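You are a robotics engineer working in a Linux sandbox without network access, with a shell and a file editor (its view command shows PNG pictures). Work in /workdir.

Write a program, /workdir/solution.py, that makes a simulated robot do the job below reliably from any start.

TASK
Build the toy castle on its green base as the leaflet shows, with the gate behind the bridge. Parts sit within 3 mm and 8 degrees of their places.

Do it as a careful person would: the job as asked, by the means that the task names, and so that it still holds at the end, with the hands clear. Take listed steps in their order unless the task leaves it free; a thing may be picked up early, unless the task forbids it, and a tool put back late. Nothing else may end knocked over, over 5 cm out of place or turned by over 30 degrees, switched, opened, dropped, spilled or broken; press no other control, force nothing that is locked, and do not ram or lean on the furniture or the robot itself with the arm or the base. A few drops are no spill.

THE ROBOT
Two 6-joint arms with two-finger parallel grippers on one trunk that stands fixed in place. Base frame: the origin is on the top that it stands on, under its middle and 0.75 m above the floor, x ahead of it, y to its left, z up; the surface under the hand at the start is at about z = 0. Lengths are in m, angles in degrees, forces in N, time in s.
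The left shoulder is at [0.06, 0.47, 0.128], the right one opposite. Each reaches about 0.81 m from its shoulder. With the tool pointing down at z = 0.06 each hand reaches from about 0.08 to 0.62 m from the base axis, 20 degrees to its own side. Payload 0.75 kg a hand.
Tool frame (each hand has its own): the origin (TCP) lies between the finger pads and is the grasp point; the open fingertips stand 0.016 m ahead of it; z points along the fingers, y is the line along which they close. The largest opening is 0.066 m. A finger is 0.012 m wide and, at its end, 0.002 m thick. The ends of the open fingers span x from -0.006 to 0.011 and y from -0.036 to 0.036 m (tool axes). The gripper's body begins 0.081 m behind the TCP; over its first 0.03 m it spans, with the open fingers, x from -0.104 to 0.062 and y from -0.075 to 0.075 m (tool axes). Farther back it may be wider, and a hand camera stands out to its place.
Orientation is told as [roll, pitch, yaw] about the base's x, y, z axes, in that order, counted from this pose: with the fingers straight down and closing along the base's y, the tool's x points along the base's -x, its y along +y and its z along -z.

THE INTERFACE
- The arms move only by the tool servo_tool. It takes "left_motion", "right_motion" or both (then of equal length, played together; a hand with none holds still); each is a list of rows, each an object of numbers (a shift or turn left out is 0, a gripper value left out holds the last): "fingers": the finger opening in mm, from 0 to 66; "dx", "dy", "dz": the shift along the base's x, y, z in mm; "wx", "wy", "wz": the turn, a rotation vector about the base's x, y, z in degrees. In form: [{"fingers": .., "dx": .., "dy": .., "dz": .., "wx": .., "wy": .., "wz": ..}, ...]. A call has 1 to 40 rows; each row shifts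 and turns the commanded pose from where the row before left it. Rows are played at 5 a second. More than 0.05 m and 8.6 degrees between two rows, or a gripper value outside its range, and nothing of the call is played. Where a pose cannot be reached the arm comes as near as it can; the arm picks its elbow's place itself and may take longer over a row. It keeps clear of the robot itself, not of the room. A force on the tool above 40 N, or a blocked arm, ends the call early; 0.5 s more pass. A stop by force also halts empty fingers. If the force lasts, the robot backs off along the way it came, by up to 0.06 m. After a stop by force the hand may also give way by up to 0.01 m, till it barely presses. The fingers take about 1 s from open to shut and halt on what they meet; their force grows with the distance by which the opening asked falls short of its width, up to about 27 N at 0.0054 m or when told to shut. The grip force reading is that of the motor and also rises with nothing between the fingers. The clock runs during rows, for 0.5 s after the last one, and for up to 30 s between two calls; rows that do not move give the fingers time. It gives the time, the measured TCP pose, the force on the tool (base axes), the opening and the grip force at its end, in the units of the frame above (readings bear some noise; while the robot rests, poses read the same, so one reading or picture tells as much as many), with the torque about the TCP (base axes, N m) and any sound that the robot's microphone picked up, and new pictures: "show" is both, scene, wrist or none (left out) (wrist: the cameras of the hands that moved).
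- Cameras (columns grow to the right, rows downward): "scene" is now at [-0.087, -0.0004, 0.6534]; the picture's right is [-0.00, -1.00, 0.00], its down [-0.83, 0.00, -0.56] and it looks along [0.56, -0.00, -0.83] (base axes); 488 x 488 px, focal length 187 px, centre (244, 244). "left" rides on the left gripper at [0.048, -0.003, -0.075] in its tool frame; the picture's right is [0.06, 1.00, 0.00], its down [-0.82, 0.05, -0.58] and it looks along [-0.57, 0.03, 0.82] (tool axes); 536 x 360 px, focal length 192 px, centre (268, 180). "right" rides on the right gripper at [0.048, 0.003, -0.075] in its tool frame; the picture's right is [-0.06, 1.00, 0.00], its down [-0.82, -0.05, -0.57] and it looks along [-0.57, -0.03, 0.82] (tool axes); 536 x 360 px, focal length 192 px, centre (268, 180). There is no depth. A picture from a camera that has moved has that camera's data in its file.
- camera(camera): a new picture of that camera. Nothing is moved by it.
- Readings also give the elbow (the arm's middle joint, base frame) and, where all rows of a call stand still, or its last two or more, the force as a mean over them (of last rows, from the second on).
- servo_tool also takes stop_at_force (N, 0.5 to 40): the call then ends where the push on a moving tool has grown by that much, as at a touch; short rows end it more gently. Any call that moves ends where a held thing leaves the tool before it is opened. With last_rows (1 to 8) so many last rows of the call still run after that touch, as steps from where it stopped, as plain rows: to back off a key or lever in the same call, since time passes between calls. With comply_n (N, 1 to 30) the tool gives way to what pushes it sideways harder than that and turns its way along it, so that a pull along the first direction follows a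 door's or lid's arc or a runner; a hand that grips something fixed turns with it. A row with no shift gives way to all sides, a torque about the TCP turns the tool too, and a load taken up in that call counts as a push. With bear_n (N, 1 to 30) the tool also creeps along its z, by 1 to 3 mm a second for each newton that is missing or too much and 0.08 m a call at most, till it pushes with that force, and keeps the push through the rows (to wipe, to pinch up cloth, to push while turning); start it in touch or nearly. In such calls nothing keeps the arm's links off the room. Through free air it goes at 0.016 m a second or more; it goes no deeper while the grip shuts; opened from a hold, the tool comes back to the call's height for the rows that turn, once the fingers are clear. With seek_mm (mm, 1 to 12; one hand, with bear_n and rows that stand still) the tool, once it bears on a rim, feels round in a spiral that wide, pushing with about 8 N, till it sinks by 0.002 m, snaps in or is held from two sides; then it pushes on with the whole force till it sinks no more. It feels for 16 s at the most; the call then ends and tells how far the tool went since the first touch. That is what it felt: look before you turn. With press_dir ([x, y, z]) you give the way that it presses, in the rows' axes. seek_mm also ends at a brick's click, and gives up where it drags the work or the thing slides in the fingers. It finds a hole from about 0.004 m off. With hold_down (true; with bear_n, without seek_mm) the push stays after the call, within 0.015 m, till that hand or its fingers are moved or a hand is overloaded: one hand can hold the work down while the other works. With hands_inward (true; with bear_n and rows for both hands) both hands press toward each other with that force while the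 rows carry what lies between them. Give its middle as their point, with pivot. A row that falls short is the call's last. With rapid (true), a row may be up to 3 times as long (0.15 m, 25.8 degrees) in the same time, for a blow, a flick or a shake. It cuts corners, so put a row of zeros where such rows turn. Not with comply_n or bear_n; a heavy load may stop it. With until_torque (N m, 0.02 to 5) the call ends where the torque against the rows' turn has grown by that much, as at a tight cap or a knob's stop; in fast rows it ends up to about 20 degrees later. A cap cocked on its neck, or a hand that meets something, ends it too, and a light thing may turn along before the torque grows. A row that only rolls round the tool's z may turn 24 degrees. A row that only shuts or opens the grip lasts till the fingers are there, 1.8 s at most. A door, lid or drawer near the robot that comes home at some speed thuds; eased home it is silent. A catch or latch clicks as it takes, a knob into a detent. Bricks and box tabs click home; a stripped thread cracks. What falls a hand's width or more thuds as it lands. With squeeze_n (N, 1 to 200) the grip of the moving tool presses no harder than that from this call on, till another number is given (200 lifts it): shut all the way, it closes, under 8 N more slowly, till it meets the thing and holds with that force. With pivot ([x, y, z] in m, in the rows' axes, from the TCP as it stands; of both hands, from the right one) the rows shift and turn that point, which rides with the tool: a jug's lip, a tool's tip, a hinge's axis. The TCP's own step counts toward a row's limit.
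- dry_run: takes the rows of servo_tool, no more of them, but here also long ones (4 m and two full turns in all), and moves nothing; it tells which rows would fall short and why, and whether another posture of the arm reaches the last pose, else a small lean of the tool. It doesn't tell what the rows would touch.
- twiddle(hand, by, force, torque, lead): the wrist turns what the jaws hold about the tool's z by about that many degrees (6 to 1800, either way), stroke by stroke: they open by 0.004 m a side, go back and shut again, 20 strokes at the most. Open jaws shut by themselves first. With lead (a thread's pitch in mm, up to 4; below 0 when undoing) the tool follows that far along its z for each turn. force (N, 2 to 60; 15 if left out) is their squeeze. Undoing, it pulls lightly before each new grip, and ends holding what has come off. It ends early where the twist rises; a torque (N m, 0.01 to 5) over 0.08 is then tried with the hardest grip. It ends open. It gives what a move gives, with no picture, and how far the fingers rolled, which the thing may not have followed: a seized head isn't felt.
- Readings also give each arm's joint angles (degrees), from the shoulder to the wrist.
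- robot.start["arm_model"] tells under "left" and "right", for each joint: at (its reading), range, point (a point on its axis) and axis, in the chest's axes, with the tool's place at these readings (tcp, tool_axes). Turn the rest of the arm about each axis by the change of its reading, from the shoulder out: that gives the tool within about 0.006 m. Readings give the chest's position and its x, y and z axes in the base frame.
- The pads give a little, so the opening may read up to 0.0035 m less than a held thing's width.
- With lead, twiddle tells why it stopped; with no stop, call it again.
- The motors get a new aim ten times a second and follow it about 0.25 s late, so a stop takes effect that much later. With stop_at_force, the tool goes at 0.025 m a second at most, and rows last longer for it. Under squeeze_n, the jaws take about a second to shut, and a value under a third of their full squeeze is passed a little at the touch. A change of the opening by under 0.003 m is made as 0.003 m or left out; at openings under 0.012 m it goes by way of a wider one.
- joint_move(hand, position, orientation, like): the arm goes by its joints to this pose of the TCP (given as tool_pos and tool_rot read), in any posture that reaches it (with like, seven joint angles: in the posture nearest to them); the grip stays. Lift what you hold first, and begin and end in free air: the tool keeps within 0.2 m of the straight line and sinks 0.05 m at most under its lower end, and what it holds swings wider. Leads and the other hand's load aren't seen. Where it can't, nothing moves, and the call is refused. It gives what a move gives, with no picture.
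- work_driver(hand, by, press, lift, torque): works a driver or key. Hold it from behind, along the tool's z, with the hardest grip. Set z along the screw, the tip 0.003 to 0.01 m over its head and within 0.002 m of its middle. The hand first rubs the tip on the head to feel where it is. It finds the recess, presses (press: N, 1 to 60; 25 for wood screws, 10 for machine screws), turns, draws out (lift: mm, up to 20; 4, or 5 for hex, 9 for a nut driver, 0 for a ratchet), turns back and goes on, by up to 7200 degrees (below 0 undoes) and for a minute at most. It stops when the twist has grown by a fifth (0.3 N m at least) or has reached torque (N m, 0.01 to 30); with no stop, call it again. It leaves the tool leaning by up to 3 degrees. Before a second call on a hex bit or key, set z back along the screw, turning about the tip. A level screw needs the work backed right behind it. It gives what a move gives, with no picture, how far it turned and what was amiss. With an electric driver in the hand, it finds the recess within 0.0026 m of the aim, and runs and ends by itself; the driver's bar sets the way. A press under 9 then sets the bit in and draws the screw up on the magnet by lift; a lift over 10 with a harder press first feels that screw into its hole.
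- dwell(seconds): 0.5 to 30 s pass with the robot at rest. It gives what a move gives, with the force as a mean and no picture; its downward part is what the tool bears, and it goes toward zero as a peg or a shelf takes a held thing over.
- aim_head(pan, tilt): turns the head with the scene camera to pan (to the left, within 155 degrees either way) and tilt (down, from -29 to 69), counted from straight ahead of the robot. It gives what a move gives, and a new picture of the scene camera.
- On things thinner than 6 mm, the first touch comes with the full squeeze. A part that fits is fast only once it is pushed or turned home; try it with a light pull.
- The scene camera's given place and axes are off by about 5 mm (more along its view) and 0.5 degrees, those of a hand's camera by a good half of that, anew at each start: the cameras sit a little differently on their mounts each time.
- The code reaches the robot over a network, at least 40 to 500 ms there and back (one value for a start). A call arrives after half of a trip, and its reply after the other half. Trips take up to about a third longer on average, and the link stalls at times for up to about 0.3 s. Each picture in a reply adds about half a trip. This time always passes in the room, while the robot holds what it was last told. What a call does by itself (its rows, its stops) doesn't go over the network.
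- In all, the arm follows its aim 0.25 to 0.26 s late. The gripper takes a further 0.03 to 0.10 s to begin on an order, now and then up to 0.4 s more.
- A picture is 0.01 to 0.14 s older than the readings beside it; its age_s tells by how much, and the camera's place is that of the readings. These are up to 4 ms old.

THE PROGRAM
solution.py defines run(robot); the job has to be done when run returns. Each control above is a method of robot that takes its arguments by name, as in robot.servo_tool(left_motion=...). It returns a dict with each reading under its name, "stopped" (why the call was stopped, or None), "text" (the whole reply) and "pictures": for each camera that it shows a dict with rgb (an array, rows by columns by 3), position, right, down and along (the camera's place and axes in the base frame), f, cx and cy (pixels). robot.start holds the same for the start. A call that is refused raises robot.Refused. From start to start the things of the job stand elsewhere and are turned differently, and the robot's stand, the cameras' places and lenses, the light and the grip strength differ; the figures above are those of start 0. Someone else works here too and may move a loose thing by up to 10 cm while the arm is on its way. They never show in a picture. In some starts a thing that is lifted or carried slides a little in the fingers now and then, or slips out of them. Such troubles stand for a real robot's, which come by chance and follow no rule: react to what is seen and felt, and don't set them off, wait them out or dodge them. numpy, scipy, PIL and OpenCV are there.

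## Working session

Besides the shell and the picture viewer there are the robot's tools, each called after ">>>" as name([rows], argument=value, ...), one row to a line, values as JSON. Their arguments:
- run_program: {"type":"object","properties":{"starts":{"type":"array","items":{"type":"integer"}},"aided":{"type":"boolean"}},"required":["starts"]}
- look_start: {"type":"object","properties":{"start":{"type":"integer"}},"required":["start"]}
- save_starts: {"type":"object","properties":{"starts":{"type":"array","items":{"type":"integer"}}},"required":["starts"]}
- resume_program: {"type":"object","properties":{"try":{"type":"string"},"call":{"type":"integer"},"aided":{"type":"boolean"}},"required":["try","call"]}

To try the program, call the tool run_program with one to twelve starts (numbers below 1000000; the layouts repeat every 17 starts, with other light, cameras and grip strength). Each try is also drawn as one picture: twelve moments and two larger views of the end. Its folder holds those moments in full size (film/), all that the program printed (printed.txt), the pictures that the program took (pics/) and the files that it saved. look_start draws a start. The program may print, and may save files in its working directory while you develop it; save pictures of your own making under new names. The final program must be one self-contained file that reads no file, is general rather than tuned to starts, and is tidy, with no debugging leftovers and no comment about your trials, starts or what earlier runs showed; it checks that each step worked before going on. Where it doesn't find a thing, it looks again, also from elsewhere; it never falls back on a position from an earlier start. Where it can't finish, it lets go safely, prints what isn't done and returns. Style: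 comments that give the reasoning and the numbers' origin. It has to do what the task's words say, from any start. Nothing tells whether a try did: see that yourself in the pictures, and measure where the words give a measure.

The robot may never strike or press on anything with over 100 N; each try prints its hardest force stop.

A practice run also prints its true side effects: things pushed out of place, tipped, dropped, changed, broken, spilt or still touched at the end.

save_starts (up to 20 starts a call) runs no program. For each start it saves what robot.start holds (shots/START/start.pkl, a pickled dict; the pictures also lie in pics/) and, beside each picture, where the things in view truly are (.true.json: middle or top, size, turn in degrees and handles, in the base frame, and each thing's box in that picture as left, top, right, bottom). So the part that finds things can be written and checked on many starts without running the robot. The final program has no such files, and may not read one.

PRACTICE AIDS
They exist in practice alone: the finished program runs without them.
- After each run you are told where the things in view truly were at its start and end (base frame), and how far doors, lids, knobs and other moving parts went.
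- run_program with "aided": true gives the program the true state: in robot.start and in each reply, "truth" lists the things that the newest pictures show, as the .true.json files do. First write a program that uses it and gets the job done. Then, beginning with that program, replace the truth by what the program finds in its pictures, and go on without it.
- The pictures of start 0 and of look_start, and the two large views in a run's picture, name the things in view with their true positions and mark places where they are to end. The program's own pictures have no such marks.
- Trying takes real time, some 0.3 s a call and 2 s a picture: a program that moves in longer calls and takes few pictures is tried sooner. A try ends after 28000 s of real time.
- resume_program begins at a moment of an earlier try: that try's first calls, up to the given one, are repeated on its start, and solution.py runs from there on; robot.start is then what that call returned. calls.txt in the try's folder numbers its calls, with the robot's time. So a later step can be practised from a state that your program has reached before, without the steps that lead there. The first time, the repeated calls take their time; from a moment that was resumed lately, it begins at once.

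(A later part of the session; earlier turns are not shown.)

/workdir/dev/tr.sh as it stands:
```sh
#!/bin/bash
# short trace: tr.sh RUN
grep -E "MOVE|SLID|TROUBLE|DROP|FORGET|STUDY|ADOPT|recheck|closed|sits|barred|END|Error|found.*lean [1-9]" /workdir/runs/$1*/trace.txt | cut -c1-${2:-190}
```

```bash
cd /workdir && sed -n '/^def levelled/,$p' src/d_search.py; sed -n '/^def rummage/,/^def /p' src/d_search.py | head -5; grep "base \[" runs/036_start113/trace.txt | head -3; grep " look " runs/036_start113/trace.txt | grep -o "^ *[0-9]* \|base:[^)]*)" | paste - - | awk 'NR<16 || NR%12==0' | head -30; grep "  study" runs/036_start113/trace.txt | head -20 | cut -c1-200
```

```text
def levelled(thing, views, others):
    """A fallen part and its fit: flat on the table, unless the pictures clearly say otherwise."""
    level = copy.copy(thing)
    level.T = settled(thing.kind, thing.T)
    fit = Fit(views, [thing], {thing: LYING}, others, (2,))
    level_fit = Fit(views, [level], {level: STANDING}, others)
    if norm(offset(thing.T, level.T)) < 4 or level_fit.evidence(level) > 0.85 * fit.evidence(thing):
        return level, level_fit
    return thing, fit


def search(kind, count, view, where, postures, others, doubt=STANDING):
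    """Things of this kind in the cells `where`, apart from the known `others`: (merit, thing).
    A thing that the picture's border cuts is easily mistaken, so it is left to another picture."""
    taken = view.cover([body for body in others if body.shape is not SHAPES["base"]], 1)
    guesses = [guess for cell in where for guess in score_cell(kind, cell, postures, view, taken)]
    guesses = sorted((guess for guess in guesses if guess[0] > 0.2), key=lambda guess: -guess[0])[:300]
    guesses = [(score, T) for score, T in guesses if view.share(Body(T, SHAPES[kind])) > 0.7]
    marks = np.array([[*carry(T, SHAPES[kind].middle), *(25 * T[:3, 2])] for _, T in guesses])
    found = []
    for k in peaks(marks, [score for score, _ in guesses], 10, 2 * count + 4):
        thing = Thing(kind, guesses[k][1])
        fit = Fit([view], [thing], {thing: doubt}, others, (6, 4, 2.5, 2))
        if kind in FACINGS and fit.quality(thing) > 0.35:
            face(thing, [view], others, doubt)
            fit = Fit([view], [thing], {thing: doubt}, others, (3, 2))
        if doubt is not STANDING and fit.quality(thing) > 0.5:
            thing, fit = levelled(thing, [view], others)
        tint = tint_of(thing, view, others)
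        trace("   cand", kind, round(guesses[k][0], 2), thing.T[:3, 3].round(), round(yaw_of(thing.T)), round(lean_of(thing.T)), f"q {fit.quality(thing):.2f} seen {fit.seen(thing):.0f} tint {tint:.2f}", level=3)  #DEV
        if fit.quality(thing) > 0.57 and fit.shows(thing) and tint > 0.55:
            found.append((fit.evidence(thing) * tint, thing))
    return sorted(found, key=lambda pair: -pair[0])


def first_met(bodies, eye, rays):
    return np.min([body.meets(eye, rays) for body in bodies], 0)


class Witness:
    """Tells for many poses at once how well a part there would suit a picture. The known `others`
    may hide it, and edges that they account for do not speak for it."""

    def __init__(self, view, kind, others):
        self.view, self.kind = copy.copy(view), kind
        pixels = grid(*(range(0, size, 2) for size in view.hidden.shape))[:, ::-1]
        rays = np.c_[(pixels - view.centre) / view.f, np.ones(len(pixels))] @ view.T[:3, :3].T
        self.depth = 1000 * first_met(others, view.T[:3, 3], 1000 * rays).reshape(len(view.hidden) // 2, -1)
        known = np.zeros(view.hidden.shape, np.uint8)
        for body in others:
            known[view.index(view.edge_points(body, others, 1.0)[1])[:2]] = 1
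        new = cv2.dilate(known, np.ones((3, 3), np.uint8))[..., None] == 0
        self.view.slopes, self.view.maps = [slope * new for slope in view.slopes], {}

    def evidence(self, turns, shifts, blur):
        """The length of the edges that are found, less a quarter of all that should be in sight."""
        view, shape = self.view, SHAPES[self.kind]
        turns = (turns.transpose(0, 2, 1) @ view.T[:3, :3]).astype(np.float32)
        shifts = carry(inverse(view.T), shifts)[:, None].astype(np.float32)
        inside = shape.inside[:30] @ turns + shifts
        row, column, usable = view.index(view.pixels(inside))
        usable &= inside[..., 2] < self.depth[row // 2, column // 2]
        tint = (view.tint_map(self.kind)[row, column] * usable).sum(1, float) / (usable.sum(1) + 1)
        some = np.linspace(0, len(shape.points) - 1, 130).astype(int)
        local, steps, *sides = (vectors[some].astype(np.float32) @ turns
                                for vectors in (shape.points, shape.steps, shape.left, shape.right))
        local += shifts
        left, right = ((local * side).sum(2) < 0 for side in sides)
        along = view.pixels(local + steps) - view.pixels(local)
        values, row, column, usable = view.edge_values(local, along[..., ::-1] * [-1, 1], blur)
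        usable &= np.where(shape.soft[some], left ^ right, left | right)
        usable &= local[..., 2] < self.depth[row // 2, column // 2] + 3
        return ((values * tint[:, None] - 0.25) * usable * np.linalg.norm(along, axis=2)).sum(1)


def rummage(kind, views, centre, reach, others):
    """Likely poses within `reach` of the centre for a part that may lean on others, turned any way.
    Poses are drawn at random and let down onto what is known; the best are varied, ever less."""
    shape, chance, count = SHAPES[kind], np.random.default_rng(0), 5000
    witnesses = [Witness(view, kind, others) for view in views]
    xs, eye = span(reach + 100, 3), np.r_[centre[:2], 1e5]
    heights = eye[2] * (1 - first_met(others, eye, grid(xs, xs, [-eye[2]]))).reshape(len(xs), -1)
    heights = cv2.erode(heights, np.ones((3, 3), np.uint8))  # so that it can sink in beside a wall
    skin = np.vstack([shape.corners[::2], shape.skin[::6]]) - shape.middle
    postures = [T[:3, :3] for T in rests(kind) + 3 * [np.eye(4)]]
    turns = np.array([turn(0, 0, chance.uniform(0, 360)) @ postures[k % len(postures)] for k in range(count)])
    turns = np.vstack([turns, Rotation.random(2 * count, chance).as_matrix()])
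    spots = chance.uniform(-reach, reach, (len(turns), 2))
    for size, blur in zip((14, 12, 10, 8, 6, 5, 4, 3, 2, 0), (13, 13, 9, 9, 9, 5, 5, 5, 3, 3)):  # mm, pixels
        points = skin @ turns.transpose(0, 2, 1)
        i, j = np.clip((points[..., :2] + spots[:, None] - xs[0]) / 3 + 0.5, 0, len(xs) - 1).astype(int).T
        middles = np.c_[centre[:2] + spots, (heights[i, j].T - points[..., 2]).max(1)]
        shifts = middles - turns @ shape.middle
        scores = np.concatenate([sum(witness.evidence(turns[batch], shifts[batch], blur) for witness in witnesses)
                                 for batch in np.array_split(np.arange(len(turns)), 6)])
        best = peaks(np.c_[middles, shape.radius * turns[..., 2], 20 * turns[..., 0]], scores, size + 14, 5 * size + 6)
        trace("   rumm", size, blur, scores[best[:5]], middles[best[0]], turns[best[0], :, 2], level=3)  #DEV
        parents = np.r_[best, chance.choice(best, count)]
        scatter = np.vstack([np.zeros((len(best), 5)), chance.normal(0, size, (count, 5))])
        turns = Rotation.from_rotvec(scatter[:, 2:] / shape.radius).as_matrix() @ turns[parents]
        spots = spots[parents] + scatter[:, :2]
    return [pose(shifts[k], turns[n]) for n, k in enumerate(best)]
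def rummage(kind, views, centre, reach, others):
    """Likely poses within `reach` of the centre for a part that may lean on others, turned any way.
    Poses are drawn at random and let down onto what is known; the best are varied, ever less."""
    shape, chance, count = SHAPES[kind], np.random.default_rng(0), 5000
    witnesses = [Witness(view, kind, others) for view in views]
   9   14.6 base [377.44  12.21   0.02] -0.43952313743355403 leaflet [575.99 -20.81   0.  ]
 100  188.2 base [376.43  12.     0.02] -0.5541891367271056 (23.4 -1.0 0.0 | -0.6)
 579  996.6 base [375.21  11.67   0.02] -0.6997956374704281 (22.2 -1.3 0.0 | -0.7)
  12 	base:0.89/1037(25.4 -0.8 0.0 | -0.4)
  15 	base:0.86/754(25.3 -0.8 0.0 | -0.4)
  18 	base:0.89/1051(25.3 -0.7 0.0 | -0.3)
  21 	base:0.83/979(25.4 -1.2 0.0 | -0.2)
  21 	base:0.83/947(25.4 -1.0 0.0 | -0.3)
  24 	base:0.86/653(25.5 -1.1 0.0 | -0.4)
  27 	  27 
  30 	base:0.90/850(25.6 -1.4 0.0 | -0.3)
  36 	base:0.90/1065(25.3 -1.4 0.0 | -0.4)
  39 	base:0.86/794(25.2 -1.3 0.0 | -0.4)
  42 	base:0.88/1091(25.4 -1.5 0.0 | -0.2)
  45 	base:0.78/783(25.4 -1.1 0.0 | -0.5)
  48 	base:0.83/608(25.4 -1.1 0.0 | -0.5)
  51 	  54 
base:0.87/886(26.1 -0.3 0.0 | -0.3)	  65 
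 109 	base:0.85/961(24.2 -0.5 0.0 | -0.5)
 178 	base:0.77/636(23.6 -1.2 0.0 | -0.4)
 221 	base:0.94/119(24.0 -2.1 0.0 | -0.5)
 281 	base:0.73/149(25.3 -0.8 0.0 | -0.7)
base:0.95/525(24.7 -2.2 0.0 | -0.5)	 344 
base:0.92/151(25.0 -2.2 0.0 | -0.4)	 411 
base:0.78/340(24.7 -4.1 0.0 | 0.1)	 454 
 527 	 531 
 599 	base:0.70/309(22.9 -1.3 0.0 | -0.6)
 635 	base:0.80/572(23.2 -0.7 0.0 | -0.9)
 669 	base:0.95/441(23.0 -0.1 0.0 | -1.1)
 705 	 705 
 752 	base:0.73/538(22.2 -1.1 0.0 | -0.7)
 779 	base:0.77/507(22.0 -0.7 0.0 | -0.8)
 814 	base:0.89/481(21.8 0.2 0.0 | -1.0)
 635 1107.1    study roof q 0.39 ev -44 tint 0.97 at [345.85 -40.67  96.75] up [ 0.31  0.51 -0.8 ] low 55.8 False True
 635 1107.1    study roof q 0.40 ev -34 tint 0.97 at [345.79 -40.81  96.57] up [-0.29  0.52 -0.8 ] low 55.6 False True
 635 1107.1    study roof q 0.39 ev -42 tint 0.95 at [356.39 -62.38  97.19] up [ 0.3   0.52 -0.8 ] low 56.3 False True
 635 1107.1    study roof q 0.41 ev -29 tint 0.97 at [355.07 -62.2   95.81] up [-0.53  0.1  -0.84] low 53.0 False True
 635 1107.1    study roof q 0.42 ev -23 tint 0.97 at [351.52 -57.5   88.66] up [ 0.43 -0.1  -0.9 ] low 43.3 False True
 635 1107.1    study roof q 0.41 ev -27 tint 0.97 at [355.44 -61.89  95.14] up [-0.35 -0.42 -0.84] low 52.4 False True
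 635 1107.1    study turret q 0.30 ev -19 tint 0.05 at [412.16  87.24  46.43] up [-0.33  0.02  0.94] low 4.0 False True
 635 1107.1    study turret q 0.19 ev -25 tint 0.06 at [390.87  81.14  27.69] up [ 0.    0.73 -0.68] low -0.0 True True
 635 1107.1    study turret q 0.17 ev -58 tint 0.13 at [402.02  88.7   39.8 ] up [ 0.93 -0.38  0.02] low 9.9 False True
 635 1107.1    study turret q 0.23 ev -32 tint 0.06 at [411.06  85.46  49.46] up [-0.01  0.22  0.98] low 9.9 False False
 635 1107.1    study turret q 0.27 ev -14 tint 0.01 at [395.46  80.46  34.5 ] up [0. 0. 1.] low -0.0 True True
 635 1107.1    study turret q 0.32 ev -9 tint 0.05 at [400.87  67.92  27.75] up [0.86 0.5  0.05] low 0.0 True True
 653 1160.2    study roof q 0.42 ev -19 tint 0.97 at [345.93 -41.98  95.21] up [ 0.31  0.47 -0.83] low 53.0 False True
 653 1160.2    study roof q 0.43 ev -12 tint 0.97 at [345.89 -41.99  95.19] up [-0.56  0.03 -0.83] low 53.0 False True
 653 1160.2    study roof q 0.41 ev -29 tint 0.97 at [345.87 -39.66  97.74] up [-0.3   0.55 -0.78] low 57.6 False True
 653 1160.2    study roof q 0.41 ev -26 tint 0.96 at [345.48 -46.5   89.38] up [ 0.44  0.09 -0.89] low 44.1 False True
 653 1160.2    study roof q 0.37 ev -57 tint 0.97 at [356.04 -61.33  97.16] up [-0.6  -0.01 -0.8 ] low 56.1 False True
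 653 1160.2    study roof q 0.38 ev -51 tint 0.95 at [356.04 -61.4   97.34] up [ 0.3   0.52 -0.8 ] low 56.3 False True
 653 1160.2    study turret q 0.36 ev -6 tint 0.03 at [404.05  65.8   27.75] up [-0.86 -0.5   0.05] low -0.0 True True
 653 1160.2    study turret q 0.25 ev -14 tint 0.07 at [412.11  79.42  27.75] up [0.   1.   0.05] low -0.0 True True
```

```bash
cd /workdir && sed -n '1,/^def levelled/p' src/d_search.py
```

```text
from c_vision import *  #DEV


# ---------------------------------------------------------------------------------------------
# Finding things whose place is not known.
# ---------------------------------------------------------------------------------------------

CELL = 55.0  # within this width a thing shows nearly the same edges
SPOTS = grid(span(CELL / 2, 5), span(CELL / 2, 5), [0]).astype(np.float32)
STANDING = (3, 3, 0.05, 0.05, 0.05, 4)  # doubts in the pose of a thing that stands on a level top
LYING = (3, 3, 2, 4, 4, 4)


def twins(kind):
    return [pose(yaw=yaw) for yaw in range(0, 360, REPEAT[kind])]


def upright(kind):
    """Poses to try for a standing thing. Which of its six corners is which is settled afterwards."""
    if kind == "leaflet":
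        return [pose(yaw=yaw) for yaw in span(18, 3)]
    whole, step = {"base": (60, 4), "tower": (60, 10), "flag": (360, 20)}.get(kind, (REPEAT[kind], 10))
    return [pose(yaw=yaw) for yaw in range(0, whole, step)]


def tipping(kind, T):
    """The tilt at which a part that rests at T would fall over. The weight of a hollow part may be
    centred up to a fifth of its height above its shape's middle, so there are several answers."""
    shape = SHAPES[kind]
    corners, rise = carry(T, shape.corners), np.ptp(shape.corners[:, 2]) / 5 * (kind in HOLLOW)
    middles = carry(T, shape.inside.mean(0) + np.outer(np.linspace(0, rise, 5), UP))
    foot = ConvexHull(corners[corners[:, 2] < 0.3, :2]).equations
    return np.degrees(np.arctan2(-(middles[:, :2] @ foot[:, :2].T + foot[:, 2]).max(1), middles[:, 2]))


def righting(up):
    """The shortest turn that makes this direction point up."""
    axis = np.cross(up, UP) if up[2] > -0.999 else np.eye(3)[0]
    return unit(axis) * np.degrees(np.arccos(np.clip(up[2], -1, 1)))


@functools.cache
def rests(kind, repeats=True):
    """The ways in which a part can rest on the table, upright first: on each side of its hull
    where it is not about to tip. Without `repeats`, those that look alike are given once."""
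    middle, found = SHAPES[kind].inside.mean(0), [np.eye(4)]
    for plane in sorted(Solid(SHAPES[kind].corners).planes, key=lambda p: -(p[:3] @ middle + p[3])):
        R = turn(righting(-plane[:3]))
        T = pose(-(plane[:3] @ middle + plane[3]) * UP - R @ middle, R)
        alike = [known @ twin for known in found for twin in twins(kind)[:1 if repeats else None]]
        if all(T[2, :3] @ known[2, :3] < 0.97 for known in alike) and tipping(kind, T).max() > 3:
            found.append(T)
    return found


def settled(kind, T, floor=0.0):
    """Where a part comes to rest that is left at T: it tips onto the nearest of its sides."""
    rest = max(rests(kind), key=lambda rest: rest[2, :3] @ T[2, :3])
    corners = carry(T, SHAPES[kind].corners)
    T = nudge(np.r_[0, 0, 0, righting(T[:3, :3] @ rest[2, :3])], corners[corners[:, 2].argmin()]) @ T
    return shifted(T, (floor - Body(T, SHAPES[kind]).lowest()) * UP)


def is_resting(thing):
    """Whether it is flat on the table, and does not lean on anything."""
    return norm(offset(thing.T, settled(thing.kind, thing.T))) < 1


def is_standing(thing):
    return lean_of(thing.T) < 1 and abs(thing.T[2, 3]) < 1


def toppled(kind):
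    return [pose(yaw=yaw) @ rest for rest in rests(kind, False)[1:] for yaw in range(0, 360, 12)]


def cells(xs, ys, z=0.0):
    return grid(np.arange(xs[0], xs[1] + 1, CELL), np.arange(ys[0], ys[1] + 1, CELL), [z])


def score_cell(kind, cell, postures, view, taken):
    """The best spot in this cell for each posture, by colour and by edges: (score, pose)."""
    shape, far = SHAPES[kind], norm(view.T[:3, 3] - cell)

    def tint(points):
        row, column, usable = view.locate(points)
        usable &= ~taken[row, column]
        return (view.tint_map(kind)[row, column] * usable).sum(-1, float) / (usable.sum(-1) + 0.2 * points.shape[-2])

    if tint((cell + SPOTS[::2, None] + np.outer([4, 20, 45], UP))[:, :, None]).max() < 0.3:
        return []
    found = []
    for posture in postures:
        body = Body(shifted(posture, cell), shape)
        tints = tint(carry(body.T, shape.inside[:24]) + SPOTS[:, None])
        good = np.flatnonzero(tints > 0.35)
        if len(good):
            ids, _, normals, _ = view.edge_points(body, (), 4.0)
            points = carry(inverse(view.T) @ body.T, shape.points[ids]).astype(np.float32)
            blur = 3 if far > 350 else 5 if far > 190 else 9  # about what 5 mm look like from there
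            shifts = SPOTS[good] @ view.T[:3, :3]
            values, row, column, usable = view.edge_values(points + shifts[:, None], normals, blur)
            usable &= ~taken[row, column]
            scores = (values * usable).sum(1) / (usable.sum(1) + 15) * np.sqrt(tints[good])
            found.append((scores.max(), shifted(body.T, SPOTS[good[scores.argmax()]])))
    return found


def face(thing, views, others, doubt, reaches=(2.5, 2)):
    """Little tells which way round a tower, the base or the flag is, so each picture has a vote."""
    start, tries, rolls = thing.T, [], is_resting(thing) and not is_standing(thing)
    for k in range(len(thing.votes)):
        thing.T = start @ pose(yaw=360 * k / len(thing.votes))
        if rolls:  # a tower lies higher on its ribs than on its side
            thing.T = shifted(thing.T, -thing.lowest() * UP)
        thing.votes[k] += Fit(views, [thing], {thing: doubt}, others, reaches).evidence(thing)
        tries.append(thing.T)
    best = thing.votes.argmax()
    thing.T, thing.votes = tries[best], np.roll(thing.votes, -best)


def tint_of(thing, view, others):
    """How well the colours suit a thing at its pose."""
    points = carry(thing.T, thing.shape.inside[:150])
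    row, column, usable = view.locate(points)
    for other in others:
        if other is not thing and other.shape is not SHAPES["base"]:  # things may lie on the base
            usable &= other.meets(view.T[:3, 3], points - view.T[:3, 3]) == 1
    return view.tint_map(thing.kind)[row[usable], column[usable]].sum(dtype=float) / max(usable.sum(), 1)


def levelled(thing, views, others):
```

```bash
cd /workdir && for r in runs/03[1246]_*; do grep -H "refit" $r/trace.txt | awk -v r=$(basename $r) '{ if ($(NF-1)>=3 && $NF<0.58) print r,$2,$(NF-2),$(NF-1),substr($NF,1,4)}'; done | grep -v start113 | head -40; echo; cat runs/03[1246]_*/trace.txt | grep refit | awk '$(NF-1)==2{print $(NF-2),$NF}' | sort | awk '{a[$1]=a[$1]" "substr($2,1,4)} END{for(k in a) print k,a[k]}' | cut -c1-220; dev/tr.sh 036_start115 200 | awk '$1>=440' | head -50
```

```text
031_start23 682 battlement 4 0.47
031_start23 685 battlement 5 0.53
031_start23 685 battlement 5 0.49
031_start23 703 keep 3 0.41
031_start23 706 battlement 4 0.55
031_start23 789 battlement 3 0.0
031_start23 792 battlement 4 0.46
031_start23 798 battlement 5 0.57
032_start23 601 battlement 3 0.0
032_start23 604 battlement 4 0.52
032_start29 579 battlement 3 0.50
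032_start29 585 gate 4 0.0
032_start30 622 battlement 3 0.0
032_start30 628 battlement 4 0.49
032_start31 563 battlement 3 0.0
032_start31 566 battlement 4 0.50
034_start105 617 battlement 3 0.47
034_start105 623 gate 4 0.0
036_start106 566 battlement 3 0.41
036_start106 572 battlement 4 0.51
036_start106 572 gate 4 0.0
036_start107 540 gate 3 0.0
036_start108 650 battlement 3 0.50
036_start108 653 battlement 4 0.42
036_start108 659 battlement 5 0.49
036_start109 560 battlement 3 0.0
036_start110 578 battlement 3 0.0
036_start110 584 gate 4 0.0
036_start111 563 gate 3 0.0
036_start112 545 battlement 3 0.45
036_start112 548 battlement 4 0.56
036_start112 548 battlement 4 0.49
036_start114 587 gate 3 0.0
036_start115 649 battlement 3 0.51
036_start115 693 battlement 3 0.0
036_start115 699 battlement 4 0.0

flag  0.67 0.73 0.80 0.80 0.81 0.81 0.81 0.82 0.82 0.82 0.82 0.82 0.83 0.83 0.84 0.84 0.84 0.85 0.85 0.85 0.85 0.85 0.85 0.86 0.88 0.90
turret  0.37 0.82 0.85 0.86 0.88
gate  0.75
keep  0.41 0.70
battlement  0.0 0.0 0.0 0.0 0.0 0.0 0.0 0.0 0.0 0.0 0.0 0.0 0.0 0.0 0.0 0.0 0.0 0.0 0.0 0.0 0.46 0.53 0.57 0.62 0.64 0.76 0.80 0.83 0.84
tower  0.56 0.64 0.71 0.71 0.72 0.74
bridge  0.74 0.76 0.79 0.79 0.80 0.80 0.80 0.81 0.81 0.81 0.82 0.82 0.83 0.83 0.84 0.84 0.85 0.85 0.85 0.85 0.85 0.87 0.87
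roof  0.63 0.65 0.65 0.66 0.66 0.66 0.66 0.66 0.66 0.67 0.67 0.67 0.68 0.68 0.69 0.69 0.69 0.70 0.70 0.70 0.71 0.71 0.71 0.71 0.72 0.72 0.72 0.73 0.73 0.74 0.74 0.74 0.74 0.75 0.75 0.75 0.75 0.75 0.75 0.75 0.76 0.76 0.76
 452  877.8   sits flag [ 1.02  0.58  0.26  0.27 -0.33 19.17] (7.8 -3.9 0.2 | -173.5) (7.4 -5.7 0.0 | 1.3)
 459  893.0   sits flag [ 1.15 -0.12 -0.48  0.22 -0.18 13.16] (7.9 -4.1 -0.5 | -179.5) (7.3 -5.2 0.0 | 1.3)
 466  907.1   sits flag [ 1.07 -0.11 -0.47  0.15 -0.14 21.26] (7.9 -4.1 -0.5 | -171.5) (7.4 -5.2 0.0 | 1.3)
 466  907.1 TROUBLE the flag has not stayed in its place 
 481  935.3   sits turret [ 0.34 -0.76  0.13 -0.28  0.04  0.01] (5.8 -4.4 -0.1 | 1.2) (6.8 -3.6 0.0 | 1.2)
 481  935.3   sits turret [ 0.52  0.65  0.4  -0.1   0.    0.15] (7.6 -4.1 0.2 | 0.3) (6.8 -3.6 0.0 | 1.2)
 481  935.3   sits turret [-0.1  -0.33  0.04  0.08 -0.1   0.67] (6.6 -2.6 -0.1 | 0.9) (6.8 -3.6 0.0 | 1.2)
 481  935.3   sits bridge [ 0.04  0.47  0.35  0.1   0.11 -0.06] (6.9 -5.1 0.3 | 1.1) (6.8 -3.6 0.0 | 1.2)
 481  935.3   sits keep [ 0.25 -0.41 -0.2  -0.18  0.19 -0.07] (6.0 -4.0 -0.2 | 1.1) (6.8 -3.6 0.0 | 1.2)
 481  935.3   sits battlement [-0.59  0.46 -0.69  0.15  0.18  0.05] (6.0 -3.5 -0.7 | 0.2) (6.8 -3.6 0.0 | 1.2)
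 487  947.1   sits battlement [-0.26  0.79 -0.33 -0.07  0.12 -0.14] (7.0 -3.5 -0.3 | 1.1) (6.6 -3.3 0.0 | 1.2)
 487  947.1   sits gate [-0.28  0.2  -0.63 -0.07 -0.14 -0.09] (6.9 -4.7 -0.6 | 1.1) (6.6 -3.3 0.0 | 1.2)
 493  957.9 MOVE flag lean 1>0 start pitch [15.47  0.39] w 14.5 left detour cost 2.1 from [369.88   9.89 139.86] to [270. 180.   0.] pitch [15. -0.] grip cost 0
 505  982.4  closed 14.0 14.5 21.2
 507  984.9   SLID flag [-0.98  1.34  0.85 -0.09 -0.26  3.03]
 521 1007.4 MOVE flag lean 0>0 start pitch [22.5  0. ] w 14.5 left direct cost 3.1 from [271.3  177.54  -0.  ] to [369.95  10.99 139.93] pitch [22.51 -0.05] grip cost 0
 531 1029.3  closed 14.0 14.5 21.4
 546 1057.6   sits flag [ 0.51  0.02  0.31 -0.09  0.13 11.75] (6.3 -3.3 0.2 | 13.1) (6.8 -2.8 0.0 | 1.3)
 550 1064.9   sits flag [ 0.47 -0.03  0.1  -0.    0.12 11.43] (6.4 -3.5 0.0 | 12.7) (6.9 -3.0 0.0 | 1.3)
 556 1077.0   sits flag [ 0.5  -0.26 -0.21  0.04  0.05  0.21] (6.4 -4.0 -0.3 | 1.5) (6.9 -3.3 0.0 | 1.3)
 559 1082.3 MOVE roof lean 0>0 start pitch [30.01 -0.02] w 45 right direct cost 2.3 from [ 360.36 -208.66   -0.  ] to [324.57  82.42 118.77] pitch [30.01  0.05] grip cost 0
 570 1104.5  closed 44.1 45 16.1
 585 1133.6   sits roof [ 0.38 -0.1  -0.56 -0.05  0.04 -0.46] (6.6 -5.4 -0.8 | 1.2) (7.1 -4.9 0.0 | 1.6)
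 588 1137.5 MOVE roof lean 0>0 start pitch [30.01  0.01] w 45 right direct cost 2.4 from [ 345.98 -333.85    0.  ] to [454.95  12.97 118.9 ] pitch [30.01  0.05] grip cost 0
 597 1157.7  closed 43.3 45 15.8
 612 1186.3   sits roof [-0.54  1.22 -0.35 -0.1   0.08 -0.21] (7.1 -2.9 -0.4 | 1.2) (6.8 -4.8 0.0 | 1.4)
 615 1189.6 MOVE roof lean 0>0 start pitch [15. -0.] w 45 right direct cost 0.3 from [ 316.04 -464.97   -0.  ] to [330.61 -65.76 118.82] pitch [15.01  0.05] grip cost 0
 626 1211.4  closed 42.5 45 15.9
 627 1213.5 TROUBLE stopped in row 6 (right hand): the held thing left the tool; the commanded pose is now the measured one 
 631 1217.6   SLID roof [  4.24  -8.46 -29.93   0.2    0.44   1.31]
 647 1251.2   sits roof [-0.58  0.6   0.15 -0.27  0.13 -0.37] (6.7 -2.4 0.1 | 0.5) (6.5 -2.8 0.0 | 0.9)
 647 1251.2   sits roof [-0.61 -0.73  0.05 -0.09  0.13 -0.53] (5.9 -3.3 -0.2 | 0.3) (6.5 -2.8 0.0 | 0.9)
 647 1251.2   sits flag [ 0.58 -0.32 -0.12  0.01  0.14  0.41] (6.1 -3.5 -0.2 | 1.3) (6.5 -2.8 0.0 | 0.9)
 647 1251.2   sits turret [ 0.27  0.4   0.22 -0.03 -0.08  0.24] (6.6 -3.3 0.0 | 0.1) (6.5 -2.8 0.0 | 0.9)
 647 1251.2   sits bridge [-0.24  0.47 -0.03  0.09 -0.19 -0.27] (6.2 -3.9 -0.1 | 0.6) (6.5 -2.8 0.0 | 0.9)
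 649 1254.7   sits battlement [-0.66  0.26 -0.85  0.12  0.29  0.19] (5.9 -3.0 -0.8 | 0.1) (6.5 -2.7 0.0 | 0.9)
 655 1266.1   sits battlement [-0.39  0.17 -0.05 -0.04  0.16 -1.37] (6.7 -3.4 0.0 | -0.5) (6.7 -2.5 0.0 | 0.9)
 655 1266.1   sits gate [-0.85  0.23 -0.82 -0.01  0.2  -0.26] (6.3 -3.6 -0.8 | 0.6) (6.7 -2.5 0.0 | 0.9)
 658 1269.5 MOVE roof lean 0>0 start pitch [15.  0.] w 53 right direct cost 0.3 from [ 320.74 -473.09    0.  ] to [329.48 -63.39 118.83] pitch [15.    0.05] grip cost 0
 668 1289.8  closed 51.1 53 12.4
 672 1300.2   SLID roof [ 0.03 -0.25 -5.5  -2.7   1.01 -0.01]
 683 1319.5   sits roof [ 0.91  0.61  0.44  0.55 -0.24  0.11] (7.5 -2.9 0.3 | -0.0) (6.8 -2.6 0.0 | 0.8)
 691 1335.0   sits roof [ 0.97  0.44  0.27  0.13 -0.08  0.17] (7.5 -2.7 0.1 | -0.0) (6.8 -2.3 0.0 | 0.8)
 691 1335.0   sits roof [-0.64  0.61  0.09 -0.19  0.31 -0.37] (7.0 -2.0 -0.0 | 0.4) (6.8 -2.3 0.0 | 0.8)
 691 1335.0   sits roof [-0.74 -0.78  0.02 -0.13  0.07 -0.45] (6.2 -2.8 -0.2 | 0.3) (6.8 -2.3 0.0 | 0.8)
 691 1335.0   sits flag [ 0.64 -0.42 -0.11 -0.01  0.08 -0.69] (6.5 -3.1 -0.2 | 0.1) (6.8 -2.3 0.0 | 0.8)
 691 1335.0   sits bridge [-0.32  0.37 -0.17  0.14 -0.01 -0.23] (6.5 -3.4 -0.2 | 0.6) (6.8 -2.3 0.0 | 0.8)
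 693 1338.7   sits battlement [-0.97  0.27 -0.31  0.01  0.04  0.96] (5.9 -2.5 -0.3 | 0.7) (6.8 -2.2 0.0 | 0.8)
 702 1355.6   sits battlement [-0.11 -0.15 -0.44  0.12  0.61 -0.38] (7.2 -3.4 -0.4 | 0.4) (6.9 -2.2 0.0 | 0.8)
 702 1355.6   sits gate [-0.4   0.5  -0.76  0.3  -0.3   0.1 ] (7.0 -3.0 -0.8 | 0.9) (6.9 -2.2 0.0 | 0.8)
```

```bash
cd /workdir && grep -n "flag" runs/036_start115/trace.txt | awk '$2<=560' | sed -E 's/(base|towe|turr|keep|gate|batt|brid|roof):[0-9.]+\/[0-9]+(\([^)]*\))? ?//g; s/moved \[[^]]*\]//' | cut -d: -f2- | awk '$1<100 || $1>400' | cut -c1-170 | head -80
```

```text
  17   32.7   found flag [379.42 279.48   0.  ] 89 lean 0 14 (3.1 -3.9 0.0 | -173.2)
  20   38.7  look left  flag:0.43/37
  20   38.7   recheck flag [379.72 279.64   0.  ] 0.43 -> 0.88 tint 0.95 [ 0.01  0.01 -0.06 -0.   -0.03  5.48]
  23   44.6  look left  flag:0.48/58
  23   44.6   recheck flag [379.07 279.49  -0.06] 0.48 -> 0.77 tint 0.93 [ 0.24  0.03 -0.    0.   -0.   -4.74]
  26   52.1  look left  flag:0.66/43 
 421  813.6 MOVE flag lean 0>0 start pitch [15.    0.02] w 14.5 left direct cost 2.2 from [379.64 279.36  -0.06] to [370.59   8.54 139.93] pitch [15.05 -0.04] grip cost 0
 426  826.6  look left  flag:0.60/148
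 429  830.9  look left  flag:0.64/466
 437  852.4  look left  flag*:0.64/387(6.9 -4.4 1.0 | 166.2)
 439  855.7  look left  flag*:0.74/372(7.0 -2.8 0.7 | 167.0)
 448  871.3  look left  flag*:0.68/361(7.5 -4.1 0.1 | 168.0)
 452  877.8  look left  flag:0.61/159(7.6 -4.3 -0.1 | 168.4) 
 452  877.8   refit flag 1 0.7078845513393859
 452  877.8   sits flag [ 1.02  0.58  0.26  0.27 -0.33 19.17] (7.8 -3.9 0.2 | -173.5) (7.4 -5.7 0.0 | 1.3)
 459  893.0  look right  flag:0.62/92(7.2 -4.8 -0.1 | 168.9) 
 459  893.0   refit flag 2 0.6701906378165949
 459  893.0   sits flag [ 1.15 -0.12 -0.48  0.22 -0.18 13.16] (7.9 -4.1 -0.5 | -179.5) (7.3 -5.2 0.0 | 1.3)
 466  907.1  look left  flag:0.62/114(7.4 -3.9 -0.1 | 169.1) 
 466  907.1   refit flag 3 0.6575438220963957
 466  907.1   sits flag [ 1.07 -0.11 -0.47  0.15 -0.14 21.26] (7.9 -4.1 -0.5 | -171.5) (7.4 -5.2 0.0 | 1.3)
 466  907.1 TROUBLE the flag has not stayed in its place 
 475  923.1  look right  flag:0.55/135 
 481  935.3  look left  flag:0.80/104 
 487  947.1  look right  flag:0.82/155 
 493  957.9 MOVE flag lean 1>0 start pitch [15.47  0.39] w 14.5 left detour cost 2.1 from [369.88   9.89 139.86] to [270. 180.   0.] pitch [15. -0.] grip cost 0
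 498  968.7  look left  flag:0.72/165 
 501  973.2  look left  flag:0.80/511 
 507  984.9   SLID flag [-0.98  1.34  0.85 -0.09 -0.26  3.03]
 507  984.9  look left  flag*:0.76/379(6.0 -1.1 1.3 | 4.0)
 510  992.4  look left  flag*:0.78/378(3.7 -1.2 2.1 | 4.5)
 512  995.6  look left  flag*:0.78/381(3.9 -1.0 1.7 | 4.6)
 514  998.4  look left  flag*:0.79/370(3.7 -1.1 1.7 | 4.8)
 518 1004.6  look left  flag:0.67/145(4.1 -2.0 -0.0 | 8.7) 
 521 1007.4 MOVE flag lean 0>0 start pitch [22.5  0. ] w 14.5 left direct cost 3.1 from [271.3  177.54  -0.  ] to [369.95  10.99 139.93] pitch [22.51 -0.05] grip cost 0
 526 1020.0  look left  flag:0.81/161 
 530 1026.4  look left  flag:0.86/423
 536 1041.5  look left  flag*:0.84/355(8.0 -2.3 0.8 | 1.6)
 539 1046.9  look left  flag*:0.86/352(6.7 -2.8 0.0 | 1.5)
 542 1051.2  look left  flag*:0.84/364(7.1 -2.7 0.6 | 1.4)
 546 1057.6  look left  flag:0.83/197(6.4 -3.3 -0.1 | 1.4) 
 546 1057.6   refit flag 1 0.811152514985304
 546 1057.6   sits flag [ 0.51  0.02  0.31 -0.09  0.13 11.75] (6.3 -3.3 0.2 | 13.1) (6.8 -2.8 0.0 | 1.3)
 550 1064.9  look left  flag:0.78/107(5.8 -2.6 -0.1 | 1.5) 
 550 1064.9   refit flag 2 0.8071335656026482
 550 1064.9   sits flag [ 0.47 -0.03  0.1  -0.    0.12 11.43] (6.4 -3.5 0.0 | 12.7) (6.9 -3.0 0.0 | 1.3)
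 556 1077.0  look right  flag:0.75/94(6.2 -4.4 -0.1 | 1.5) 
 556 1077.0   refit flag 3 0.7966907386060527
 556 1077.0   sits flag [ 0.5  -0.26 -0.21  0.04  0.05  0.21] (6.4 -4.0 -0.3 | 1.5) (6.9 -3.3 0.0 | 1.3)
```

```bash
cd /workdir && ls && wc -l src/*
```

```text
build.py
cases
dev
drop.off
ld.py
mont.py
old
pics
runs
shots
show.py
solution.py
src
start0
tab.py
tmp
   224 src/a_geom.py
   154 src/b_shapes.py
   330 src/c_vision.py
   233 src/d_search.py
   258 src/e_arm.py
   247 src/f_scene.py
   296 src/g_plan.py
   528 src/h_job.py
   109 src/z_dev.py
  2379 total
```

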